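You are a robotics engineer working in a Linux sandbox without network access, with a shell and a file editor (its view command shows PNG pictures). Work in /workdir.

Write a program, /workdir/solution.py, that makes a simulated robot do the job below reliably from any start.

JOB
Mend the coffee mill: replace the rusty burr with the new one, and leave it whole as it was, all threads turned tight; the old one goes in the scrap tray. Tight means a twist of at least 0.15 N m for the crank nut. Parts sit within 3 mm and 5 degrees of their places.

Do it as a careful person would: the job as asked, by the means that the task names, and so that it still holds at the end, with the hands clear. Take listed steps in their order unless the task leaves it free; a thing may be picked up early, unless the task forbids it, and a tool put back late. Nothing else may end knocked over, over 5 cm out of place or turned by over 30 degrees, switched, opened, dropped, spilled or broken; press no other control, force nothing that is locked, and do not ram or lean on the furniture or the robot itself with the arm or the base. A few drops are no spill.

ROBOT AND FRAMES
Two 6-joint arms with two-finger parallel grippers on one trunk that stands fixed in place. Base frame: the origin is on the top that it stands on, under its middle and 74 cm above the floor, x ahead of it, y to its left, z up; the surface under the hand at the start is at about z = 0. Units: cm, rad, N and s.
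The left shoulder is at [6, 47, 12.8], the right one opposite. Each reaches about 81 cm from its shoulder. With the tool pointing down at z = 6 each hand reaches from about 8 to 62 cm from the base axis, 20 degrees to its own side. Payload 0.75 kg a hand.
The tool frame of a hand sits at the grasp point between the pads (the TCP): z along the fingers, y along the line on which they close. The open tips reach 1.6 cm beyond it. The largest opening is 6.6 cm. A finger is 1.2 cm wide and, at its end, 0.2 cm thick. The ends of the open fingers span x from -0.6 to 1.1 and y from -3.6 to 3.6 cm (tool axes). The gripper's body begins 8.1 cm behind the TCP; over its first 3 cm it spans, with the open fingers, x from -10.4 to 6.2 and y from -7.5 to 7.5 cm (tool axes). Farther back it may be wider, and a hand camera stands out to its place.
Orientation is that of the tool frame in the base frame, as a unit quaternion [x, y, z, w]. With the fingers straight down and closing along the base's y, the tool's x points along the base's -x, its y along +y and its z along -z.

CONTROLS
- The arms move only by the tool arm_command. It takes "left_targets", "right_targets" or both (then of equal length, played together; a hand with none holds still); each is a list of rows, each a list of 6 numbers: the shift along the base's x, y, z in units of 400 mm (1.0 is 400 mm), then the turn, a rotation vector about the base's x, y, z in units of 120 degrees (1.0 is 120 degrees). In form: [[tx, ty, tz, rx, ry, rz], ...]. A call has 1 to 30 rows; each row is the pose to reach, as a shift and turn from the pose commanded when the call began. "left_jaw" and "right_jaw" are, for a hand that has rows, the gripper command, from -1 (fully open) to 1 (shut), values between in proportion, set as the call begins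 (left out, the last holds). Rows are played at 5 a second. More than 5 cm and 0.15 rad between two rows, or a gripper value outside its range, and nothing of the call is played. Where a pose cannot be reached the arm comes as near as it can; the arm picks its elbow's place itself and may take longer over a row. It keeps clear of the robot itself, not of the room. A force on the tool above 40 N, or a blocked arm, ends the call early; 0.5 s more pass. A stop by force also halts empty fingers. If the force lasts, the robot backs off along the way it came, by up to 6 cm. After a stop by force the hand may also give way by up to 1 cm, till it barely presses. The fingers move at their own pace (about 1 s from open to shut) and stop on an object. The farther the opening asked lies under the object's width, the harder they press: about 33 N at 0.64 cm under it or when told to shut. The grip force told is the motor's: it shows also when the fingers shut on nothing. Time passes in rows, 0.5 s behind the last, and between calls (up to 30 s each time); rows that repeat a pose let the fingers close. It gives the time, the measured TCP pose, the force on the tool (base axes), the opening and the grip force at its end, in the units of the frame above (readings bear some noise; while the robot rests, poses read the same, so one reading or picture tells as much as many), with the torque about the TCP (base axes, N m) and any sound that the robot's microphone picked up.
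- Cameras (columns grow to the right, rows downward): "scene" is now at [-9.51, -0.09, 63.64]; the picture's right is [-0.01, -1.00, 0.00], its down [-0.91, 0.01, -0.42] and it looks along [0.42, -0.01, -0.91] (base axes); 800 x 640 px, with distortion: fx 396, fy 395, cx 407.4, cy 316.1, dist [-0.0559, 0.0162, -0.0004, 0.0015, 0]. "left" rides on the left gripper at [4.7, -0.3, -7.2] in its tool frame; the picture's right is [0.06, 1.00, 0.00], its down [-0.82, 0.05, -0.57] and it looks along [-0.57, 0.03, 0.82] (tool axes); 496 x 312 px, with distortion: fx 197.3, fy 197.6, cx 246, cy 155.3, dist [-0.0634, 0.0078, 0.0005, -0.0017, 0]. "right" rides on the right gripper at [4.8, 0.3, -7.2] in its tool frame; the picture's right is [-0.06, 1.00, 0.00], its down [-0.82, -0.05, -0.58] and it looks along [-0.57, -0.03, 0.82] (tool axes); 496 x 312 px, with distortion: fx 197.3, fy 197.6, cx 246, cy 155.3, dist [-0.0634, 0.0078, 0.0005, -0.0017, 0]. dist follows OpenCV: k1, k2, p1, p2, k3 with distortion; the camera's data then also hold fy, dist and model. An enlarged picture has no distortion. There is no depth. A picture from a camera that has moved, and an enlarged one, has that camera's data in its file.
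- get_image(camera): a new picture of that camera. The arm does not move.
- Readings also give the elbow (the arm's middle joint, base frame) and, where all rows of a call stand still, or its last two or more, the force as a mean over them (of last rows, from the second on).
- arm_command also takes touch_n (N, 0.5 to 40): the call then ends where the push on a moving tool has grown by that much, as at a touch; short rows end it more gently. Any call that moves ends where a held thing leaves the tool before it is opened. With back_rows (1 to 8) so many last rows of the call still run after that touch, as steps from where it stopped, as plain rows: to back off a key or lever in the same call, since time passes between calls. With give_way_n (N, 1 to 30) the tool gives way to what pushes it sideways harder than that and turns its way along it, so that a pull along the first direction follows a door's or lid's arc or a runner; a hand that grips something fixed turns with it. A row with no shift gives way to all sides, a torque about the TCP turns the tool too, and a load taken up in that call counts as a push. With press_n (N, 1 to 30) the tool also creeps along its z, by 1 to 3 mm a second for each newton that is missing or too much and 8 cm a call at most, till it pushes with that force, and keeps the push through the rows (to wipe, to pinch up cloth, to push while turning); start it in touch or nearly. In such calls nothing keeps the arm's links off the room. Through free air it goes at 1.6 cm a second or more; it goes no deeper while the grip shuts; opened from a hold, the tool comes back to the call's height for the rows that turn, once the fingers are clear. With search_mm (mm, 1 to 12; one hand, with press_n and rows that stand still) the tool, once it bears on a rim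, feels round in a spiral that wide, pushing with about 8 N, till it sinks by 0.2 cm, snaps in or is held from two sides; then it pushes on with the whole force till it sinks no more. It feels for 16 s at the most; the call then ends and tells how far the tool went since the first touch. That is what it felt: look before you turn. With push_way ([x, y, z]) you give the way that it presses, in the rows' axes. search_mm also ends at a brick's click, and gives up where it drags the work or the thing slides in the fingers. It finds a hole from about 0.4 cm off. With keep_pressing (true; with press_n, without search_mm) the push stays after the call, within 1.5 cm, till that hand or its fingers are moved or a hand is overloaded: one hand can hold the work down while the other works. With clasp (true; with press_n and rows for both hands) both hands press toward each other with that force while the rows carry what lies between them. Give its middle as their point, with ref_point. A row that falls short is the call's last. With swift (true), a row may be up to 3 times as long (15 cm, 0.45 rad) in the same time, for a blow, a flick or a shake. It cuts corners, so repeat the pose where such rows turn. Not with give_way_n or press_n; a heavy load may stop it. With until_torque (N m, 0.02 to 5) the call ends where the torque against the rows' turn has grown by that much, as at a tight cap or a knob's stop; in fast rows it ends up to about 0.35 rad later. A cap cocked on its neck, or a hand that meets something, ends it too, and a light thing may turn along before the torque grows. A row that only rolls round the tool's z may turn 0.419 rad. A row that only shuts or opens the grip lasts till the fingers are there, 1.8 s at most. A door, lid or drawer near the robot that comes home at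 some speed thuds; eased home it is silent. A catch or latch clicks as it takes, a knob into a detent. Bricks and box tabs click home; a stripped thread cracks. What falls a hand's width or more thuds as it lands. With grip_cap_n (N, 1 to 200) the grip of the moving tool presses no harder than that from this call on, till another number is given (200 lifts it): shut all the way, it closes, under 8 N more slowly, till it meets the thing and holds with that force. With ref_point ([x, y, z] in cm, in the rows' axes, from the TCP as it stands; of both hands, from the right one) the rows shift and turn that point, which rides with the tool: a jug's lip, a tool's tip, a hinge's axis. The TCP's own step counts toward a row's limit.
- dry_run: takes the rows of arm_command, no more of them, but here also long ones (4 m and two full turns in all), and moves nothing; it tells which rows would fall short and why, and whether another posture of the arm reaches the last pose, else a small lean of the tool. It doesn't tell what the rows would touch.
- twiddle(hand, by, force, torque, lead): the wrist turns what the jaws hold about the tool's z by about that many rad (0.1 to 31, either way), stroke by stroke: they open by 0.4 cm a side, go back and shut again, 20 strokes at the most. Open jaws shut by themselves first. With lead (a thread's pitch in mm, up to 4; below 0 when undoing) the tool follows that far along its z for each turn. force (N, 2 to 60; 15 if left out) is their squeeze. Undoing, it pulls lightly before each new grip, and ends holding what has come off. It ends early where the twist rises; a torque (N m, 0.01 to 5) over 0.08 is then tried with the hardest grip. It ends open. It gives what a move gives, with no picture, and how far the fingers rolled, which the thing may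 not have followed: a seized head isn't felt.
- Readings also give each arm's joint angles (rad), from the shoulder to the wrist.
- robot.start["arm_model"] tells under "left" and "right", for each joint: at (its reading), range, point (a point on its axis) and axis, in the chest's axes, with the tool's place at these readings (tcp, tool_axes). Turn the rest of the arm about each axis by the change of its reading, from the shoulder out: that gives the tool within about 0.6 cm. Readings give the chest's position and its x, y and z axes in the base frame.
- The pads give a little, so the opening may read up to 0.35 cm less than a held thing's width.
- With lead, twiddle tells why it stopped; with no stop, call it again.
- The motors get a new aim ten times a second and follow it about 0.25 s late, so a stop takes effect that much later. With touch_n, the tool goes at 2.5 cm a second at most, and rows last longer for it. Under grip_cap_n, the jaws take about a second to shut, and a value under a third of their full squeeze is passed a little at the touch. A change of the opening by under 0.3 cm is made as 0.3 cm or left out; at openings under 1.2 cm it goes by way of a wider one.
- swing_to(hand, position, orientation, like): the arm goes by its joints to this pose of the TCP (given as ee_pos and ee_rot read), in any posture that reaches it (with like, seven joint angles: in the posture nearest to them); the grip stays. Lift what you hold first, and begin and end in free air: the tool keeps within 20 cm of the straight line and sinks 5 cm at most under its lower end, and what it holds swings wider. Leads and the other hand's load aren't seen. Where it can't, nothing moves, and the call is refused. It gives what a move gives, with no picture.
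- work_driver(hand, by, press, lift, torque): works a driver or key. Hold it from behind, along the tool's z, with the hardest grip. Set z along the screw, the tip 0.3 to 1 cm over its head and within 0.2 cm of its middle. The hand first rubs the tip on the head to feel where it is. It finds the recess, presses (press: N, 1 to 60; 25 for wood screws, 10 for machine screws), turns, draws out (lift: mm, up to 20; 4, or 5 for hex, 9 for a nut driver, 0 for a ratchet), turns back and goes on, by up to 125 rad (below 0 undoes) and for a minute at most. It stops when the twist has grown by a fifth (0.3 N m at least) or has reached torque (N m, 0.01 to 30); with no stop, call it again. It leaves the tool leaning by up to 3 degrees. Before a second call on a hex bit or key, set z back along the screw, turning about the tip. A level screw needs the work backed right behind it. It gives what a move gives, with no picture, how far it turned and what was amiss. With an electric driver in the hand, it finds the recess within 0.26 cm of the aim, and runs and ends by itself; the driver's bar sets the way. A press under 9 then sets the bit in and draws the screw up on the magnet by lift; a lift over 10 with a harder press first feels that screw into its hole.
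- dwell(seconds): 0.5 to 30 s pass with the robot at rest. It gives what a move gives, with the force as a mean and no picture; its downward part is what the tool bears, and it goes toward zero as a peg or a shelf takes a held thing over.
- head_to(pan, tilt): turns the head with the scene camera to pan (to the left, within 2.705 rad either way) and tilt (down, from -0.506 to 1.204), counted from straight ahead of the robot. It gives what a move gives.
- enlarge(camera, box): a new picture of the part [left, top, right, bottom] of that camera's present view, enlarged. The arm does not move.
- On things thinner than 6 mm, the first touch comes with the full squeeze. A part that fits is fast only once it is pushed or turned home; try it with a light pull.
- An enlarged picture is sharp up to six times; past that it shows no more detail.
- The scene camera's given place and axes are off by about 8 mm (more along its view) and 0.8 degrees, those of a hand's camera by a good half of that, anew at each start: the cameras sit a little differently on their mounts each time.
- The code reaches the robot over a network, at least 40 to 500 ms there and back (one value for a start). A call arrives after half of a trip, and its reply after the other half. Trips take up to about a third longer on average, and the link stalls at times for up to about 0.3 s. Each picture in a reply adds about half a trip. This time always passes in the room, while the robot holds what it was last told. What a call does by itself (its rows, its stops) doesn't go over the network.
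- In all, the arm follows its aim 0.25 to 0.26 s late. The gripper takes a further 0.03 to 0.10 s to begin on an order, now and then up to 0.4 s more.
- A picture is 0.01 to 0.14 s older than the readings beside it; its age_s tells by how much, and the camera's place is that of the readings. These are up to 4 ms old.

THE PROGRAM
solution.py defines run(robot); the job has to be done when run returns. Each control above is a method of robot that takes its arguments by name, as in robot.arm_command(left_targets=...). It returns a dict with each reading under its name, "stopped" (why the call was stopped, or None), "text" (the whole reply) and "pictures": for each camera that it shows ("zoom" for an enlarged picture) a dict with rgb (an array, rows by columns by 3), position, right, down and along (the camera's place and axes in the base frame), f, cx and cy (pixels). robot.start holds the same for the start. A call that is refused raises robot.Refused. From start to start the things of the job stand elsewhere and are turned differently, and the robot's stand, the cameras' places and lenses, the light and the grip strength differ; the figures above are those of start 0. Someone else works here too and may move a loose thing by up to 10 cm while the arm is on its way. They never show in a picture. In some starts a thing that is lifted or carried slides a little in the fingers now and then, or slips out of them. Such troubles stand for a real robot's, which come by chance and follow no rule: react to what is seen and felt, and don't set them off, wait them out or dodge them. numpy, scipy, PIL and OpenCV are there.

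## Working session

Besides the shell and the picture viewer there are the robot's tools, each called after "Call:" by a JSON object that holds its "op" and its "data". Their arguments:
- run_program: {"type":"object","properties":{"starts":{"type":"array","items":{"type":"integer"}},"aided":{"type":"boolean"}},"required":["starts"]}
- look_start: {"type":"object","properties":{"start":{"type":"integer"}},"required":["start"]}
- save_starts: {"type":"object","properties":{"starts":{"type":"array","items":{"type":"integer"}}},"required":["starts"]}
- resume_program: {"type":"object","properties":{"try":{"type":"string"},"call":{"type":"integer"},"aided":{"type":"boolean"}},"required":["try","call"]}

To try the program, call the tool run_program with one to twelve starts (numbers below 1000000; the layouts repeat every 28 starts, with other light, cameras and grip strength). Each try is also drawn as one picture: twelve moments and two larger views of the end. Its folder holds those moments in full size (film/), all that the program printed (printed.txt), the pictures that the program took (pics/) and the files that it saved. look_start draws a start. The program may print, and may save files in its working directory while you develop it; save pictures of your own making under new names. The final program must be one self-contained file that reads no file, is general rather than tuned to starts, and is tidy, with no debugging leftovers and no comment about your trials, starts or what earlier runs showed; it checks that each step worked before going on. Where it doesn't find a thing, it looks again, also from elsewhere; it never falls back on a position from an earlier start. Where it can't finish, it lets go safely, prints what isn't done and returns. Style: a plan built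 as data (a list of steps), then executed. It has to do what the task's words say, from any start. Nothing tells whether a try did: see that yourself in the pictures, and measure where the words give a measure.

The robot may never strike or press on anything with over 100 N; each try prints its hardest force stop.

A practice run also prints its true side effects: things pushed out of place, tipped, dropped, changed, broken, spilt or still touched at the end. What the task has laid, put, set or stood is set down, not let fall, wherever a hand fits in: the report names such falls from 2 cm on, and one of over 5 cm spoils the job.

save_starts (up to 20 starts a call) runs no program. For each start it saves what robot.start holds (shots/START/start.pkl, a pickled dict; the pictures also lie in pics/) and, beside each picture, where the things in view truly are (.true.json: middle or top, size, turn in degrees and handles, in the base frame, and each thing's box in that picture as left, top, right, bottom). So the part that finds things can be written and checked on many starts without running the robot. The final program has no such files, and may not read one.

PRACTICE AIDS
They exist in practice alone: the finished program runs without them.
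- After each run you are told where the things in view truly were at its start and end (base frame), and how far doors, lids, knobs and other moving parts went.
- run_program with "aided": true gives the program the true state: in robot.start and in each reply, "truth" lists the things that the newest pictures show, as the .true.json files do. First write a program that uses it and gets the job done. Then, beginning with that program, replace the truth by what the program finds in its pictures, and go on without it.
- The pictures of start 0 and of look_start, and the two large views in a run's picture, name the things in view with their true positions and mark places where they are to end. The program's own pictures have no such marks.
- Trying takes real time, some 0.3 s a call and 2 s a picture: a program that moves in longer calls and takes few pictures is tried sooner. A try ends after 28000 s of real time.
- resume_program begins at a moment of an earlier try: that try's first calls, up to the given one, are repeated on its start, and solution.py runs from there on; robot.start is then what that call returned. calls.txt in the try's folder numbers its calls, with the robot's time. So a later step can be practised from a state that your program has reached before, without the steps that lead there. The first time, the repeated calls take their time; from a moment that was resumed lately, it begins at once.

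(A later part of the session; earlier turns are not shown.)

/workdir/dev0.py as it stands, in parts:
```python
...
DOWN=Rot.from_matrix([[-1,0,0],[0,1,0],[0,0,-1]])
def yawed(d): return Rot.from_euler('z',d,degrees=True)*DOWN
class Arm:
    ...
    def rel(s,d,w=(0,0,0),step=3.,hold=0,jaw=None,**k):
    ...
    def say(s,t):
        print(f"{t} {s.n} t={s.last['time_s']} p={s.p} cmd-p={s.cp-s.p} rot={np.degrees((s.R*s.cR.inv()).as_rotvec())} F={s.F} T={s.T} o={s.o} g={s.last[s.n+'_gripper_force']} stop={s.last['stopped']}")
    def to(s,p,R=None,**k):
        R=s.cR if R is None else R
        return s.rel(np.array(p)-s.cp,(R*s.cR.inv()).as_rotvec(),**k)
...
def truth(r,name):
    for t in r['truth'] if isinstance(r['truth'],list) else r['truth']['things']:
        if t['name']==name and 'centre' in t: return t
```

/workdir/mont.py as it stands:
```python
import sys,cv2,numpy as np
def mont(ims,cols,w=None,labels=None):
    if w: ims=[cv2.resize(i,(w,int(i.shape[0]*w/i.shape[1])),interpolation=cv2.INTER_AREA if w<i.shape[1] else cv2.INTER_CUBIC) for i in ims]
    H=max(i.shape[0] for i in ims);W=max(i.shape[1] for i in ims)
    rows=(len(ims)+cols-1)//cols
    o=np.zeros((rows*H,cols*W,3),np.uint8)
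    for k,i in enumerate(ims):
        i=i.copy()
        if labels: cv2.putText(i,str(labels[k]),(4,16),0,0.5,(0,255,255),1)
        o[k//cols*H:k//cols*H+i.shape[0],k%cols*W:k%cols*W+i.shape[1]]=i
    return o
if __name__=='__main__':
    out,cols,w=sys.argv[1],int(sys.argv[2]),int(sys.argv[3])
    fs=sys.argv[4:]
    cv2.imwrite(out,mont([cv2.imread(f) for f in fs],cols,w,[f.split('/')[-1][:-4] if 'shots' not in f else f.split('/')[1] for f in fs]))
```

View /workdir/v/a.png

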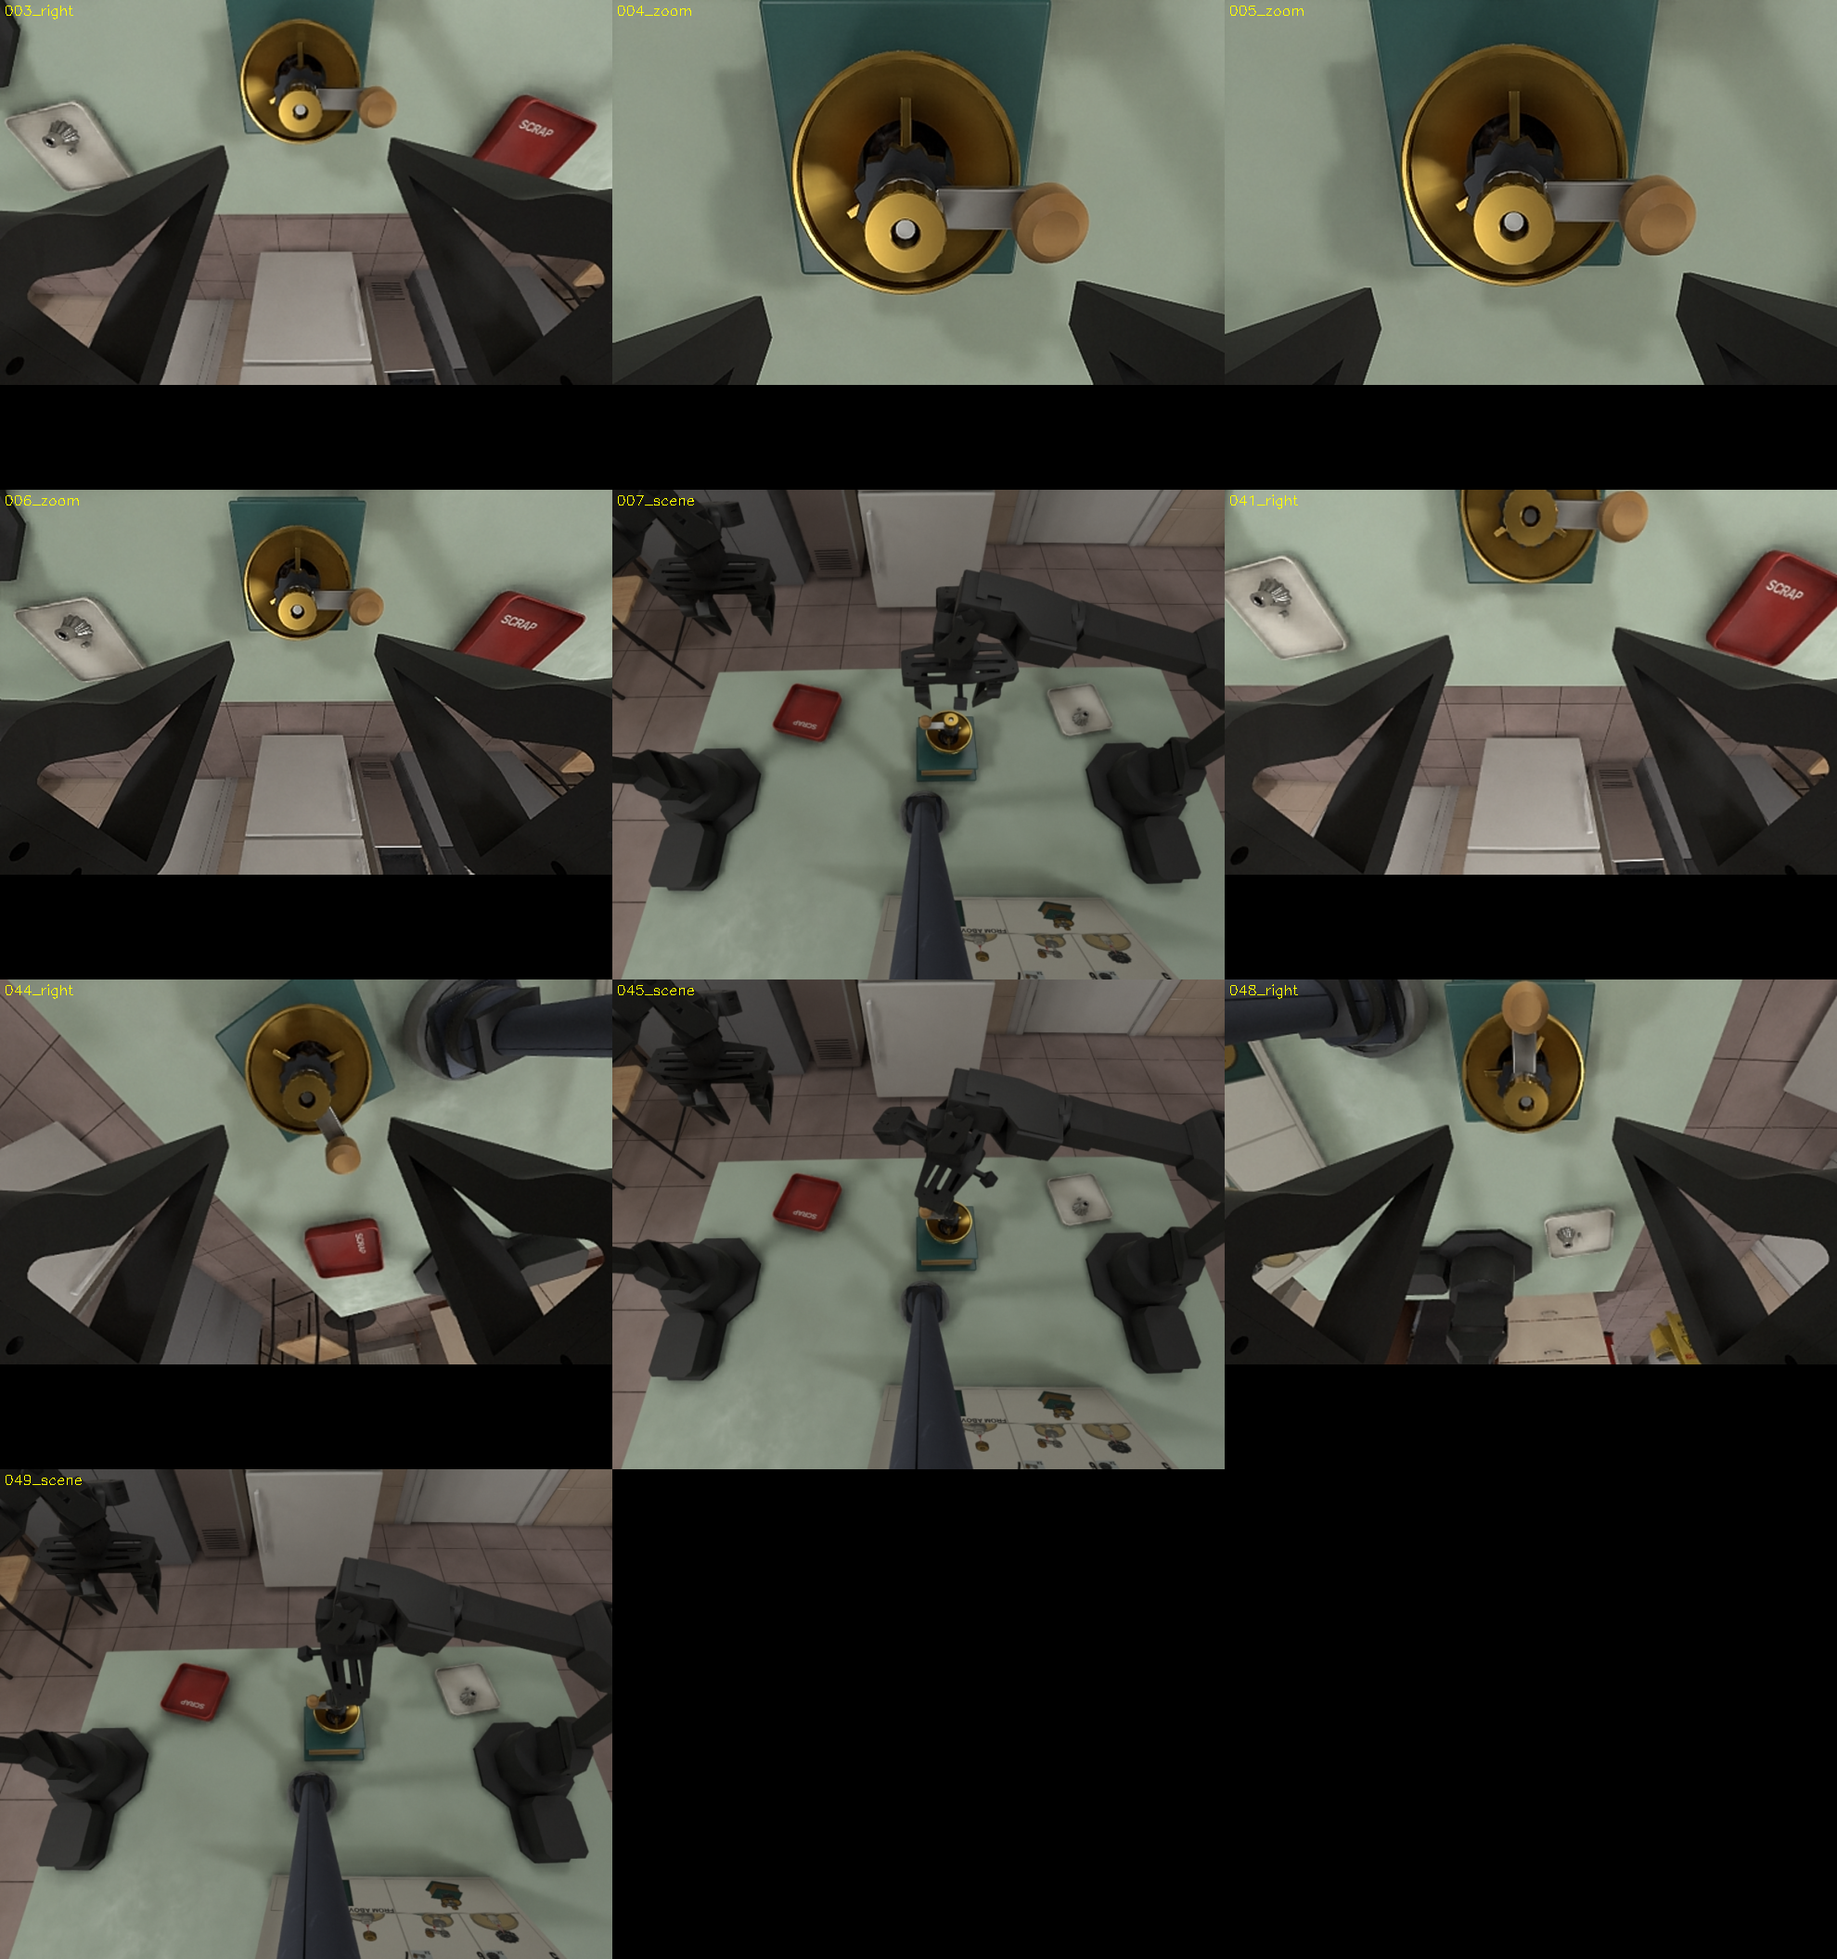

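```bash
cd /workdir; python3 -c "
import pickle,numpy as np
from scipy.spatial.transform import Rotation as Rot
np.set_printoptions(precision=2,suppress=True,linewidth=160)
for s in range(28):
    st=pickle.load(open(f'shots/{s}/start.pkl','rb'))
    o=[]
    for h in ('left','right'):
        R=Rot.from_quat(st[h+'_ee_rot']);p=np.array(st[h+'_ee_pos']);c=st['pictures'][h]
        o+= [p,R.as_matrix()[:,2].round(1),round(np.degrees(np.arctan2(-R.as_matrix()[1,0],-R.as_matrix()[0,0]))),R.inv().apply(c['position']-p)]
    print(s,*o)
"; python3 - <<'E'
import cv2,numpy as np,sys
sys.path.insert(0,'/workdir')
from mont import mont
ims=[cv2.imread(f'/workdir/shots/{s}/pics/000_{h}.png') for s in range(2,10) for h in ('left','right')]
cv2.imwrite('/workdir/v/a.png',mont(ims,4,400))
E
```

```text
0 [26.06 12.8  30.53] [-0.  0. -1.] 0 [ 4.85 -0.26 -7.14] [ 26.7  -11.4   30.48] [-0. -0. -1.] 0 [ 4.88  0.31 -7.1 ]
1 [26.91 10.86 30.47] [-0.  0. -1.] 0 [ 4.74 -0.2  -7.16] [ 26.32 -12.28  30.51] [-0. -0. -1.] 0 [ 4.73  0.45 -7.11]
2 [35.81 41.54 30.65] [-0.  0. -1.] 0 [ 4.76 -0.19 -7.15] [ 30.1  -47.01  32.6 ] [-0. -0. -1.] 0 [ 4.73  0.42 -7.08]
3 [27.41 31.67 35.22] [-0.  0. -1.] 0 [ 4.66 -0.27 -7.12] [ 30.04 -46.99  32.6 ] [-0.  0. -1.] 0 [ 4.61  0.28 -7.09]
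4 [34.32 39.6  30.64] [-0.  0. -1.] 0 [ 4.67 -0.32 -7.12] [ 30.05 -47.01  32.61] [-0. -0. -1.] 0 [ 4.68  0.14 -7.1 ]
5 [30.07 18.87 30.6 ] [-0.  0. -1.] 0 [ 4.85 -0.29 -7.16] [ 30.04 -47.02  32.63] [-0. -0. -1.] 0 [ 4.89  0.32 -7.11]
6 [26.65 11.51 30.62] [-0.  0. -1.] 0 [ 4.83 -0.26 -7.1 ] [ 26.99 -10.59  30.5 ] [-0. -0. -1.] 0 [ 4.84  0.34 -7.12]
7 [31.2  37.56 30.64] [-0.  0. -1.] 0 [ 4.71 -0.39 -7.11] [ 30.07 -47.    32.69] [-0. -0. -1.] 0 [ 4.77  0.13 -7.06]
8 [27.37 22.55 30.58] [-0.  0. -1.] 0 [ 4.67 -0.25 -7.16] [28.01 -7.68 30.48] [-0. -0. -1.] 0 [ 4.59  0.31 -7.1 ]
9 [27.95 31.23 36.58] [-0.  0. -1.] 0 [ 4.83 -0.22 -7.16] [ 30.08 -47.02  32.63] [-0. -0. -1.] 0 [ 4.81  0.43 -7.03]
10 [29.2  20.06 33.99] [-0.  0. -1.] 0 [ 4.72 -0.3  -7.14] [ 30.09 -47.02  32.59] [-0. -0. -1.] 0 [ 4.69  0.18 -7.13]
11 [29.29 20.04 30.62] [-0.  0. -1.] 0 [ 4.8  -0.4  -7.12] [ 30.05 -47.    32.62] [-0. -0. -1.] 0 [ 4.82  0.13 -7.09]
12 [25.52 33.24 37.72] [-0.  0. -1.] 0 [ 4.85 -0.25 -7.14] [ 30.04 -47.    32.61] [-0. -0. -1.] 0 [ 4.89  0.34 -7.1 ]
13 [28.65 35.49 36.05] [-0.  0. -1.] 0 [ 4.68 -0.21 -7.1 ] [ 30.06 -47.02  32.61] [-0. -0. -1.] 0 [ 4.57  0.29 -7.1 ]
14 [28.44 21.2  30.54] [-0.  0. -1.] 0 [ 4.72 -0.23 -7.13] [ 30.04 -47.01  32.63] [-0. -0. -1.] 0 [ 4.67  0.37 -7.11]
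15 [30.12 29.11 30.62] [-0.  0. -1.] 0 [ 4.79 -0.35 -7.16] [28.49 -5.69 30.38] [-0. -0. -1.] 0 [ 4.89  0.25 -7.1 ]
16 [32.38 33.53 30.65] [-0.  0. -1.] 0 [ 4.81 -0.21 -7.14] [ 30.   -47.    32.61] [-0. -0. -1.] 0 [ 4.72  0.42 -7.04]
17 [29.17 20.23 30.53] [-0.  0. -1.] 0 [ 4.76 -0.21 -7.14] [ 30.01 -47.03  32.61] [-0. -0. -1.] 0 [ 4.75  0.41 -7.12]
18 [29.66 29.61 30.68] [-0.  0. -1.] 0 [ 4.87 -0.31 -7.16] [ 30.05 -47.    32.61] [-0. -0. -1.] 0 [ 4.93  0.37 -7.07]
19 [36.61 40.98 30.63] [-0.  0. -1.] 0 [ 4.7  -0.36 -7.14] [ 30.03 -46.98  32.66] [-0. -0. -1.] 0 [ 4.68  0.11 -7.09]
20 [29.95 19.03 33.48] [-0.  0. -1.] 0 [ 4.78 -0.2  -7.13] [28.28 -6.65 30.42] [-0. -0. -1.] 0 [ 4.75  0.44 -7.1 ]
21 [29.54 29.72 33.57] [-0.  0. -1.] 0 [ 4.64 -0.3  -7.16] [ 30.05 -47.    32.68] [-0. -0. -1.] 0 [ 4.6   0.2  -7.08]
22 [28.09 31.   33.82] [-0.  0. -1.] 0 [ 4.79 -0.16 -7.12] [ 30.02 -46.97  32.64] [-0.  0. -1.] 0 [ 4.75  0.45 -7.12]
23 [27.72  8.77 30.5 ] [-0.  0. -1.] 0 [ 4.72 -0.31 -7.14] [27.47 -9.47 30.48] [-0. -0. -1.] 0 [ 4.68  0.24 -7.11]
24 [27.79  8.43 30.42] [-0.  0. -1.] 0 [ 4.83 -0.33 -7.15] [ 30.79 -17.65  30.54] [-0. -0. -1.] 0 [ 5.09  0.22 -6.93]
25 [25.84 13.26 33.44] [-0.  0. -1.] 0 [ 4.86 -0.35 -7.13] [ 26.98 -10.63  30.46] [-0. -0. -1.] 0 [ 4.91  0.32 -7.1 ]
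26 [29.84 19.21 30.63] [-0.  0. -1.] 0 [ 4.81 -0.29 -7.14] [ 30.06 -46.98  32.6 ] [-0. -0. -1.] 0 [ 4.93  0.28 -7.07]
27 [32.   27.05 30.62] [-0.  0. -1.] 0 [ 4.77 -0.21 -7.14] [28.53 -5.49 30.37] [-0. -0. -1.] 0 [ 4.74  0.44 -7.13]
```

View /workdir/v/a.png

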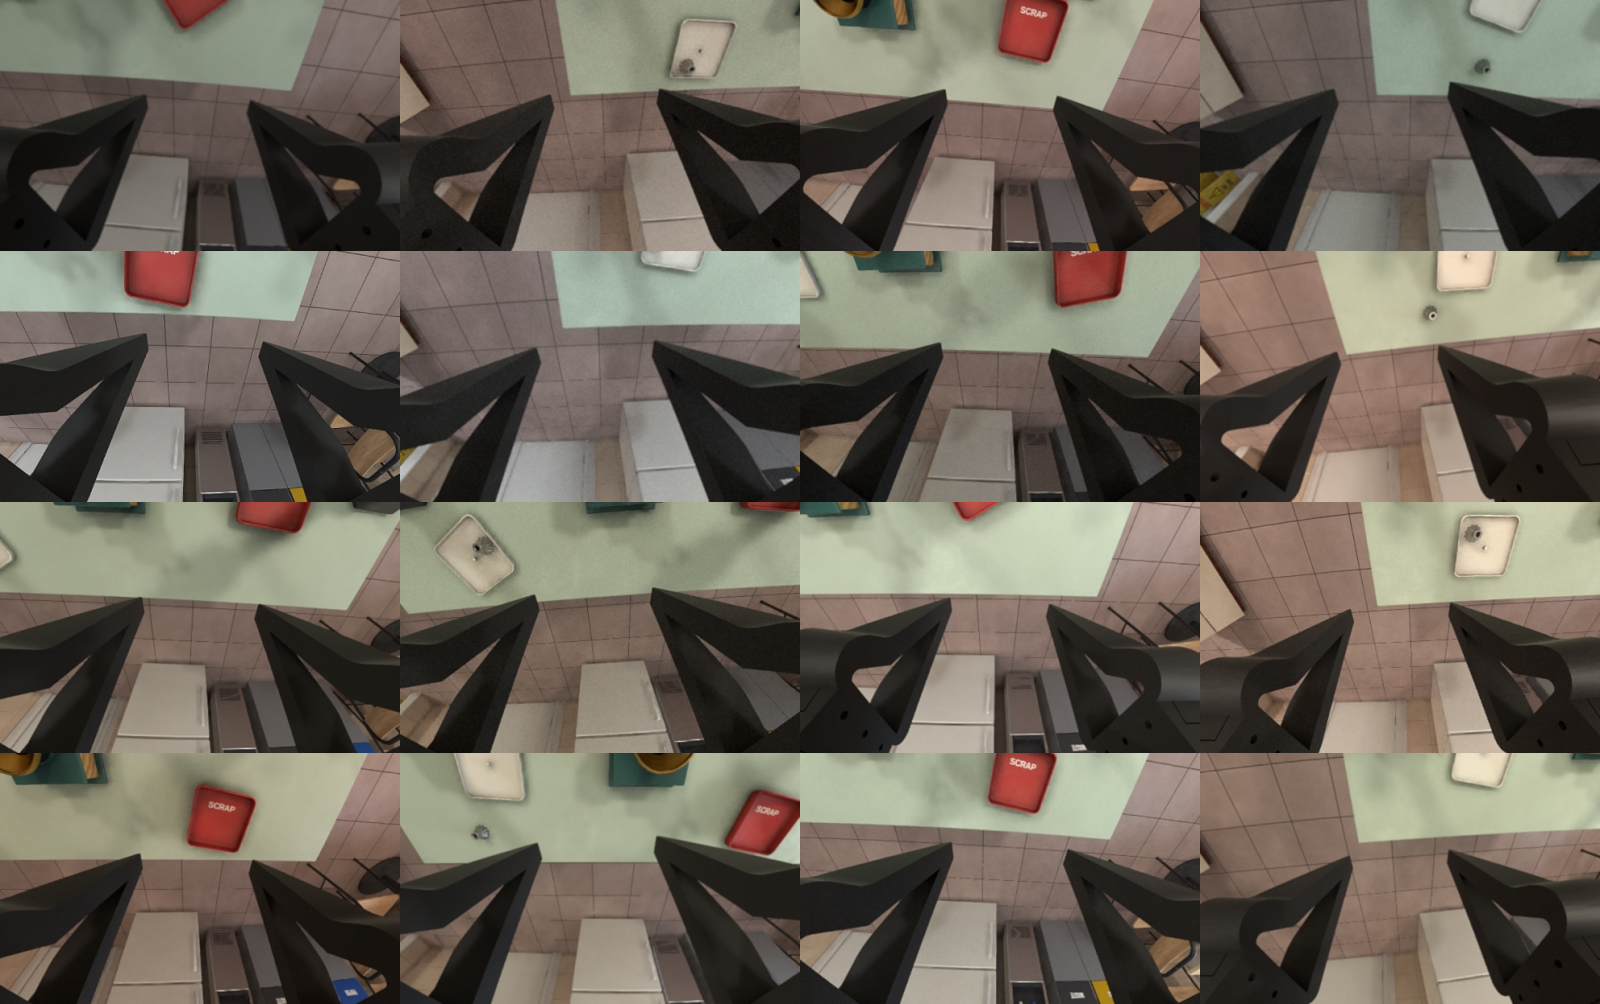

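```bash
cd /workdir; cat >> dev0.py <<'E'
LOG=[]
def shot(robot,arm,box,tag,cam=None):
    r=robot.enlarge(camera=cam or arm.n,box=box)
    p=dict(r['pictures']['zoom']);p['tag']=tag;p['hand']=arm.n;p['cam']=cam or arm.n;p['read']={k:v for k,v in arm.last.items() if k not in('pictures','text')};p['truth']=r.get('truth')
    LOG.append(p);pickle.dump(LOG,open('log.pkl','wb'));return p
def jaw(o): return float(np.clip(1-2*o/6.6,-1,1))
E
cat dev0.py - > solution.py <<'E'
def run(robot):
    m=np.array(truth(robot.start,'coffee mill')['centre']);m[2]=0
    R=Arm(robot,'right');L=Arm(robot,'left')
    L.to(m+[8,32,30],DOWN);R.to(m+[8,-32,30],DOWN)
    for A,s in ((R,-1),(L,1)):
        A.to(m+[-4,s*16,12],DOWN)
        shot(robot,A,[0,0,496,312],'f_open_wide')
        shot(robot,A,[124,70,372,226],'f_open')
        A.rel([0,0,0],jaw=jaw(2.5),hold=4)
        shot(robot,A,[0,0,496,312],'f_half_wide')
        shot(robot,A,[124,70,372,226],'f_half')
        A.rel([0,0,0],jaw=1,hold=4)
        shot(robot,A,[124,70,372,226],'f_shut')
        A.rel([0,0,16],jaw=-1,hold=4)
        for d,y in (([0,0,28],0),([0,0,21],0),([-4,0,21],0),([0,0,21],-s*45),([0,0,21],-s*90),([0,0,21],s*45),([0,0,21],s*90),([0,0,21],0),([-8,s*12,22],0)):
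            A.to(m+d,yawed(y))
            shot(robot,A,[110,-10,386,164] if d[1]==0 else [0,0,496,312],f'm{d}{y}')
        A.to(m+[8,s*32,30],DOWN)
    r=robot.start['pictures']['scene'];d=m+[0,0,9]-r['position'];u=r['cx']+r['f']*(d@r['right'])/(d@r['along']);v=r['cy']+r['f']*(d@r['down'])/(d@r['along'])
    shot(robot,R,[u-75,v-60,u+75,v+60],'scene','scene')
E
```

```text
(no output)
```

Call:
{"op": "run_program", "data": {"starts": [0,2,5], "aided": true}}

```text
start 0: the program crashed; ended at 17 s after 13 calls; force stops 0; side effects: none; picture: runs/007_start0/film.png
truly, at the start (base frame, cm): coffee mill middle [14.5, -5.0, 8.6], turned 90.0 degrees; new burr middle [22.8, -38.3, 1.9], turned 80.0 degrees; bean hopper middle [14.5, -5.0, 10.1], turned 90.0 degrees; setting ring middle [14.5, -5.0, 14.0], turned 90.0 degrees; mill crank middle [14.5, -2.8, 16.0], turned 90.0 degrees; crank nut middle [14.5, -5.0, 16.7], turned 90.0 degrees; rusty burr middle [14.5, -5.0, 8.8], turned 90.0 degrees; scrap tray top [25.3, 27.7, 0.4], turned 75.0 degrees; scrap tray middle [25.3, 27.7, 1.3], turned 75.0 degrees; spares tray middle [25.5, -38.5, 0.8], turned 99.0 degrees
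truly, at the end (base frame, cm): coffee mill middle [14.5, -5.0, 8.6], turned 90.0 degrees; new burr middle [22.8, -38.3, 1.9], turned 80.0 degrees; bean hopper middle [14.5, -5.0, 10.1], turned 90.0 degrees; setting ring middle [14.5, -5.0, 14.0], turned 90.0 degrees; mill crank middle [14.5, -2.8, 16.0], turned 90.0 degrees; crank nut middle [14.5, -5.0, 16.7], turned 90.0 degrees; rusty burr middle [14.5, -5.0, 8.8], turned 90.0 degrees; scrap tray top [25.3, 27.7, 0.4], turned 75.0 degrees; scrap tray middle [25.3, 27.7, 1.3], turned 75.0 degrees; coffee mill leaflet middle [-24.7, -13.0, 13.3], turned 88.0 degrees
rel left t=1.6 p=[22.58 26.78 30.03] cmd-p=[-0.08  0.22 -0.03] rot=[ 0.34  0.46 -0.23] F=[ 4.4 -6.5  6.8] T=[0.22 0.14 0.04] o=6.6 g=0.1 stop=None
rel right t=4.2 p=[ 22.53 -37.03  30.34] cmd-p=[-0.03  0.03 -0.34] rot=[ 0.23 -0.11 -0.11] F=[5.6 4.7 6.3] T=[ 0.1  -0.29 -0.05] o=6.6 g=0.1 stop=None
rel right t=6.6 p=[ 10.4  -21.61  12.9 ] cmd-p=[ 0.1   0.61 -0.9 ] rot=[ 0.92 -0.46 -0.11] F=[0.3 0.8 4.8] T=[-0.22  0.1   0.01] o=6.6 g=0.1 stop=None
rel right t=9.3 p=[ 10.35 -21.6   12.76] cmd-p=[ 0.15  0.6  -0.76] rot=[ 0.8  -0.46 -0.11] F=[-0.1  1.   5.3] T=[-0.25 -0.01  0.01] o=2.55 g=0.0 stop=None
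rel right t=11.9 p=[ 10.35 -21.6   12.7 ] cmd-p=[ 0.15  0.6  -0.7 ] rot=[ 0.69 -0.46 -0.11] F=[ 0.7 -1.3  1.9] T=[-0.06  0.    0.03] o=0.0 g=22.6 stop=None
rel right t=14.8 p=[ 10.29 -21.23  27.94] cmd-p=[0.21 0.23 0.06] rot=[ 0.   -0.34 -0.11] F=[-0.5 -7.4 -8.1] T=[ 0.25 -0.1  -0.05] o=6.6 g=0.0 stop=None
rel right t=16.6 p=[14.31 -5.41 28.31] cmd-p=[ 0.19  0.41 -0.31] rot=[ 0.   -0.34  0.23] F=[ -3.7 -14.6 -11.2] T=[ 0.22 -0.11 -0.03] o=6.6 g=0.1 stop=None
Traceback (most recent call last):
  File "solution.py", line 55, in run
    shot(robot,A,[110,-10,386,164] if d[1]==0 else [0,0,496,312],f'm{d}{y}')
    ~~~~^^^^^^^^^^^^^^^^^^^^^^^^^^^^^^^^^^^^^^^^^^^^^^^^^^^^^^^^^^^^^^^^^^^^
  File "solution.py", line 35, in shot
    r=robot.enlarge(camera=cam or arm.n,box=box)
Refused: -10 is not a number from 0 to 312

start 2: the program crashed; ended at 17 s after 13 calls; force stops 0; side effects: none; picture: runs/007_start2/film.png
truly, at the start (base frame, cm): coffee mill middle [19.5, 5.0, 8.6], turned 90.0 degrees; new burr middle [37.1, -25.0, 1.9], turned 11.0 degrees; bean hopper middle [19.5, 5.0, 10.1], turned 90.0 degrees; setting ring middle [19.5, 5.0, 14.0], turned 90.0 degrees; mill crank middle [19.5, 7.2, 16.0], turned 90.0 degrees; crank nut middle [19.5, 5.0, 16.7], turned 90.0 degrees; rusty burr middle [19.5, 5.0, 8.8], turned 90.0 degrees; scrap tray top [23.8, 38.8, 0.4], turned 126.0 degrees; scrap tray middle [23.8, 38.8, 1.3], turned 126.0 degrees; spares tray middle [33.5, -22.4, 0.8], turned 87.0 degrees
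truly, at the end (base frame, cm): coffee mill middle [19.5, 5.0, 8.6], turned 90.0 degrees; new burr middle [37.1, -25.0, 1.9], turned 11.0 degrees; bean hopper middle [19.5, 5.0, 10.1], turned 90.0 degrees; setting ring middle [19.5, 5.0, 14.0], turned 90.0 degrees; mill crank middle [19.5, 7.2, 16.0], turned 90.0 degrees; crank nut middle [19.5, 5.0, 16.7], turned 90.0 degrees; rusty burr middle [19.5, 5.0, 8.8], turned 90.0 degrees; scrap tray top [23.8, 38.8, 0.4], turned 126.0 degrees; scrap tray middle [23.8, 38.8, 1.3], turned 126.0 degrees; spares tray middle [33.5, -22.4, 0.8], turned 87.0 degrees; coffee mill leaflet middle [-19.9, 11.2, 13.3], turned 86.0 degrees
rel left t=1.5 p=[27.81 36.87 29.97] cmd-p=[-0.31  0.13  0.03] rot=[ 0.34  0.34 -0.11] F=[ 6.6 -3.3  4.7] T=[-0.05  0.01 -0.05] o=6.61 g=0.0 stop=None
rel right t=3.6 p=[ 27.27 -27.33  29.84] cmd-p=[0.23 0.33 0.16] rot=[-0.69  0.11 -0.11] F=[-5.6 -5.9 -6.6] T=[-0.16  0.24  0.02] o=6.61 g=0.1 stop=None
rel right t=6.1 p=[ 15.42 -11.41  12.09] cmd-p=[ 0.08  0.41 -0.09] rot=[-0.8  -0.46 -0.11] F=[-1.1 -4.   1.7] T=[-0.26  0.06 -0.01] o=6.61 g=0.0 stop=None
rel right t=9.2 p=[ 15.39 -11.23  11.9 ] cmd-p=[0.11 0.23 0.1 ] rot=[-0.57 -0.57 -0.23] F=[-0.7 -6.  -0.1] T=[0.21 0.03 0.  ] o=2.43 g=0.1 stop=None
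rel right t=11.7 p=[ 15.4  -11.21  11.9 ] cmd-p=[0.1  0.21 0.1 ] rot=[-0.57 -0.57 -0.23] F=[-0.7 -4.5 -0.1] T=[0.06 0.05 0.01] o=0.0 g=25.7 stop=None
rel right t=14.7 p=[ 15.38 -10.92  27.3 ] cmd-p=[ 0.12 -0.08  0.7 ] rot=[-1.49 -0.46 -0.11] F=[-1.6 -5.7 -6.8] T=[0.31 0.01 0.03] o=6.61 g=0.0 stop=None
rel right t=16.5 p=[18.31  0.84 27.75] cmd-p=[1.19 4.16 0.25] rot=[-0.34 -0.8   0.  ] F=[-0.7 -6.7 -2.3] T=[0.25 0.   0.03] o=6.61 g=0.1 stop=None
Traceback (most recent call last):
  File "solution.py", line 55, in run
    shot(robot,A,[110,-10,386,164] if d[1]==0 else [0,0,496,312],f'm{d}{y}')
    ~~~~^^^^^^^^^^^^^^^^^^^^^^^^^^^^^^^^^^^^^^^^^^^^^^^^^^^^^^^^^^^^^^^^^^^^
  File "solution.py", line 35, in shot
    r=robot.enlarge(camera=cam or arm.n,box=box)
Refused: -10 is not a number from 0 to 312

start 5: the program crashed; ended at 16 s after 13 calls; force stops 0; side effects: none; picture: runs/007_start5/film.png
truly, at the start (base frame, cm): coffee mill middle [19.5, 0.0, 8.6], turned 90.0 degrees; new burr middle [35.2, -36.5, 1.5], turned 168.0 degrees; bean hopper middle [19.5, 0.0, 10.1], turned 90.0 degrees; setting ring middle [19.5, 0.0, 14.0], turned 90.0 degrees; mill crank middle [19.5, 2.2, 16.0], turned 90.0 degrees; crank nut middle [19.5, 0.0, 16.7], turned 90.0 degrees; rusty burr middle [19.5, 0.0, 8.8], turned 90.0 degrees; scrap tray top [24.3, 35.3, 0.4], turned 104.0 degrees; scrap tray middle [24.3, 35.3, 1.3], turned 104.0 degrees; spares tray middle [24.0, -28.7, 0.8], turned 89.0 degrees
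truly, at the end (base frame, cm): coffee mill middle [19.5, 0.0, 8.6], turned 90.0 degrees; new burr middle [35.2, -36.5, 1.5], turned 168.0 degrees; bean hopper middle [19.5, 0.0, 10.1], turned 90.0 degrees; setting ring middle [19.5, 0.0, 14.0], turned 90.0 degrees; mill crank middle [19.5, 2.2, 16.0], turned 90.0 degrees; crank nut middle [19.5, 0.0, 16.7], turned 90.0 degrees; rusty burr middle [19.5, 0.0, 8.8], turned 90.0 degrees; scrap tray top [24.3, 35.3, 0.4], turned 104.0 degrees; scrap tray middle [24.3, 35.3, 1.3], turned 104.0 degrees; spares tray middle [24.0, -28.7, 0.8], turned 89.0 degrees
rel left t=1.6 p=[27.69 31.76 29.88] cmd-p=[-0.19  0.24  0.12] rot=[0.23 0.69 0.23] F=[ 6.9 -5.5  5.9] T=[0.16 0.08 0.02] o=6.61 g=0.2 stop=None
rel right t=3.5 p=[ 27.34 -32.26  30.12] cmd-p=[ 0.16  0.26 -0.12] rot=[-0.46  0.   -0.11] F=[-3.7 -3.  -2.6] T=[-0.24  0.28  0.  ] o=6.61 g=0.1 stop=None
rel right t=5.9 p=[ 15.42 -16.1   12.37] cmd-p=[ 0.08  0.1  -0.37] rot=[-0.34 -0.34 -0.11] F=[0.6 0.6 3.5] T=[-0.3   0.14  0.  ] o=6.61 g=0.0 stop=None
rel right t=8.4 p=[ 15.33 -15.99  12.06] cmd-p=[ 0.17 -0.01 -0.06] rot=[-0.34 -0.57  0.  ] F=[-0.3 -4.8 -1.4] T=[ 0.33 -0.12  0.01] o=2.46 g=0.1 stop=None
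rel right t=10.9 p=[ 15.31 -16.    12.03] cmd-p=[ 0.19  0.   -0.03] rot=[-0.34 -0.46  0.  ] F=[-0.1  0.4  2.6] T=[-0.14 -0.06  0.01] o=0.0 g=26.0 stop=None
rel right t=13.8 p=[ 15.41 -15.94  27.17] cmd-p=[ 0.09 -0.06  0.83] rot=[-2.06 -0.11  0.11] F=[-0.7  0.3 -6.1] T=[ 0.31 -0.13  0.01] o=6.55 g=0.1 stop=None
rel right t=15.7 p=[19.66 -0.13 27.8 ] cmd-p=[-0.16  0.13  0.2 ] rot=[-0.69 -0.46  0.  ] F=[ -4.6 -15.9  -9.4] T=[ 0.25 -0.13 -0.01] o=6.55 g=0.0 stop=None
Traceback (most recent call last):
  File "solution.py", line 55, in run
    shot(robot,A,[110,-10,386,164] if d[1]==0 else [0,0,496,312],f'm{d}{y}')
    ~~~~^^^^^^^^^^^^^^^^^^^^^^^^^^^^^^^^^^^^^^^^^^^^^^^^^^^^^^^^^^^^^^^^^^^^
  File "solution.py", line 35, in shot
    r=robot.enlarge(camera=cam or arm.n,box=box)
Refused: -10 is not a number from 0 to 312
```

```bash
cd /workdir; sed -i 's/^        print(f"{t} {s.n}/        print(file=open("log.txt","a"),end=f"\\n{t} {s.n}/' dev0.py
cat dev0.py - > solution.py <<'E'
def run(robot):
    m=np.array(truth(robot.start,'coffee mill')['centre']);m[2]=0
    R=Arm(robot,'right');L=Arm(robot,'left')
    L.to(m+[8,32,28],DOWN);R.to(m+[8,-32,28],DOWN)
    for A,s in ((R,-1),(L,1)):
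        A.to(m+[-4,s*16,12],DOWN)
        shot(robot,A,[0,0,496,312],'f_open_wide')
        shot(robot,A,[124,70,372,226],'f_open')
        A.rel([0,0,0],jaw=jaw(2.5),hold=4)
        shot(robot,A,[0,0,496,312],'f_half_wide')
        shot(robot,A,[124,70,372,226],'f_half')
        A.rel([0,0,0],jaw=1,hold=4)
        shot(robot,A,[124,70,372,226],'f_shut')
        A.rel([0,0,13],jaw=-1,hold=4)
        if s*m[1]>=0:
          for d,y in (([0,0,25],0),([0,0,21],0),([-4,0,21],0),([0,0,21],-s*45),([0,0,21],-s*90),([0,0,21],s*45),([0,0,21],s*90),([0,0,21],0),([-8,s*12,22],0)):
            A.to(m+d,yawed(y))
            shot(robot,A,[110,0,386,174] if d[1]==0 else [0,0,496,312],f'm{d}{y}')
        A.to(m+[8,s*32,28],DOWN)
    r=robot.start['pictures']['scene'];d=m+[0,0,9]-r['position'];u=r['cx']+r['f']*(d@r['right'])/(d@r['along']);v=r['cy']+r['f']*(d@r['down'])/(d@r['along'])
    shot(robot,R,[u-75,v-60,u+75,v+60],'scene','scene')
E
```

```text
(no output)
```

Call:
{"op": "run_program", "data": {"starts": [0,2,5], "aided": true}}

```text
start 0: the program ran to its end; ended at 52 s after 41 calls; force stops 0; side effects: none; picture: runs/008_start0/film.png
truly, at the start (base frame, cm): coffee mill middle [14.5, -5.0, 8.6], turned 90.0 degrees; new burr middle [22.8, -38.3, 1.9], turned 80.0 degrees; bean hopper middle [14.5, -5.0, 10.1], turned 90.0 degrees; setting ring middle [14.5, -5.0, 14.0], turned 90.0 degrees; mill crank middle [14.5, -2.8, 16.0], turned 90.0 degrees; crank nut middle [14.5, -5.0, 16.7], turned 90.0 degrees; rusty burr middle [14.5, -5.0, 8.8], turned 90.0 degrees; scrap tray top [25.3, 27.7, 0.4], turned 75.0 degrees; scrap tray middle [25.3, 27.7, 1.3], turned 75.0 degrees; spares tray middle [25.5, -38.5, 0.8], turned 99.0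 degrees
truly, at the end (base frame, cm): coffee mill middle [14.5, -5.0, 8.6], turned 90.0 degrees; new burr middle [22.8, -38.3, 1.9], turned 80.0 degrees; bean hopper middle [14.5, -5.0, 10.1], turned 90.0 degrees; setting ring middle [14.5, -5.0, 14.0], turned 90.0 degrees; mill crank middle [14.5, -2.8, 16.0], turned 90.0 degrees; crank nut middle [14.5, -5.0, 16.7], turned 90.0 degrees; rusty burr middle [14.5, -5.0, 8.8], turned 90.0 degrees; scrap tray top [25.3, 27.7, 0.4], turned 75.0 degrees; scrap tray middle [25.3, 27.7, 1.3], turned 75.0 degrees; spares tray middle [25.5, -38.5, 0.8], turned 99.0 degrees

start 2: the program ran to its end; ended at 54 s after 41 calls; force stops 0; side effects: none; picture: runs/008_start2/film.png
truly, at the start (base frame, cm): coffee mill middle [19.5, 5.0, 8.6], turned 90.0 degrees; new burr middle [37.1, -25.0, 1.9], turned 11.0 degrees; bean hopper middle [19.5, 5.0, 10.1], turned 90.0 degrees; setting ring middle [19.5, 5.0, 14.0], turned 90.0 degrees; mill crank middle [19.5, 7.2, 16.0], turned 90.0 degrees; crank nut middle [19.5, 5.0, 16.7], turned 90.0 degrees; rusty burr middle [19.5, 5.0, 8.8], turned 90.0 degrees; scrap tray top [23.8, 38.8, 0.4], turned 126.0 degrees; scrap tray middle [23.8, 38.8, 1.3], turned 126.0 degrees; spares tray middle [33.5, -22.4, 0.8], turned 87.0 degrees
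truly, at the end (base frame, cm): coffee mill middle [19.5, 5.0, 8.6], turned 90.0 degrees; new burr middle [37.1, -25.0, 1.9], turned 11.0 degrees; bean hopper middle [19.5, 5.0, 10.1], turned 90.0 degrees; spacer sleeve middle [19.5, 5.0, 12.6], turned 90.0 degrees; setting ring middle [19.5, 5.0, 14.0], turned 90.0 degrees; mill crank middle [19.5, 7.2, 16.0], turned 90.0 degrees; crank nut middle [19.5, 5.0, 16.7], turned 90.0 degrees; rusty burr middle [19.5, 5.0, 8.8], turned 90.0 degrees; scrap tray top [23.8, 38.8, 0.4], turned 126.0 degrees; scrap tray middle [23.8, 38.8, 1.3], turned 126.0 degrees; spares tray middle [33.5, -22.4, 0.8], turned 87.0 degrees

start 5: the program ran to its end; ended at 74 s after 59 calls; force stops 0; side effects: none; picture: runs/008_start5/film.png
truly, at the start (base frame, cm): coffee mill middle [19.5, 0.0, 8.6], turned 90.0 degrees; new burr middle [35.2, -36.5, 1.5], turned 168.0 degrees; bean hopper middle [19.5, 0.0, 10.1], turned 90.0 degrees; setting ring middle [19.5, 0.0, 14.0], turned 90.0 degrees; mill crank middle [19.5, 2.2, 16.0], turned 90.0 degrees; crank nut middle [19.5, 0.0, 16.7], turned 90.0 degrees; rusty burr middle [19.5, 0.0, 8.8], turned 90.0 degrees; scrap tray top [24.3, 35.3, 0.4], turned 104.0 degrees; scrap tray middle [24.3, 35.3, 1.3], turned 104.0 degrees; spares tray middle [24.0, -28.7, 0.8], turned 89.0 degrees
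truly, at the end (base frame, cm): coffee mill middle [19.5, 0.0, 8.6], turned 90.0 degrees; new burr middle [35.2, -36.5, 1.5], turned 168.0 degrees; bean hopper middle [19.5, 0.0, 10.1], turned 90.0 degrees; spacer sleeve middle [19.5, 0.0, 12.6], turned 90.0 degrees; setting ring middle [19.5, 0.0, 14.0], turned 90.0 degrees; mill crank middle [19.5, 2.2, 16.0], turned 90.0 degrees; crank nut middle [19.5, 0.0, 16.7], turned 90.0 degrees; rusty burr middle [19.5, 0.0, 8.8], turned 90.0 degrees; scrap tray top [24.3, 35.3, 0.4], turned 104.0 degrees; scrap tray middle [24.3, 35.3, 1.3], turned 104.0 degrees; spares tray middle [24.0, -28.7, 0.8], turned 89.0 degrees
```

```bash
cd /workdir; ls runs/008_start5; python3 - <<'E'
import pickle,cv2
from mont import mont
L=pickle.load(open('runs/008_start5/log.pkl','rb'))
L=L[:14]
cv2.imwrite('v/a.png',mont([p['rgb'][...,::-1] for p in L],4,496,[p['tag'] for p in L]))
for t in L[-1]['truth']: 
    if 'sleeve' in t['name']: print(t)
print([ (p['f'],p['cx'],p['cy']) for p in L[:7]])
E
```

```text
calls.txt
film
film.png
log.pkl
log.txt
pics
printed.txt
solution.py
[(173.0, 243.1, 155.5), (379.5, 242.7, 170.7), (173.0, 243.1, 155.5), (379.5, 242.7, 170.7), (379.5, 242.7, 170.7), (329.2, 242.5, 279.3), (329.2, 242.5, 279.3)]
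```

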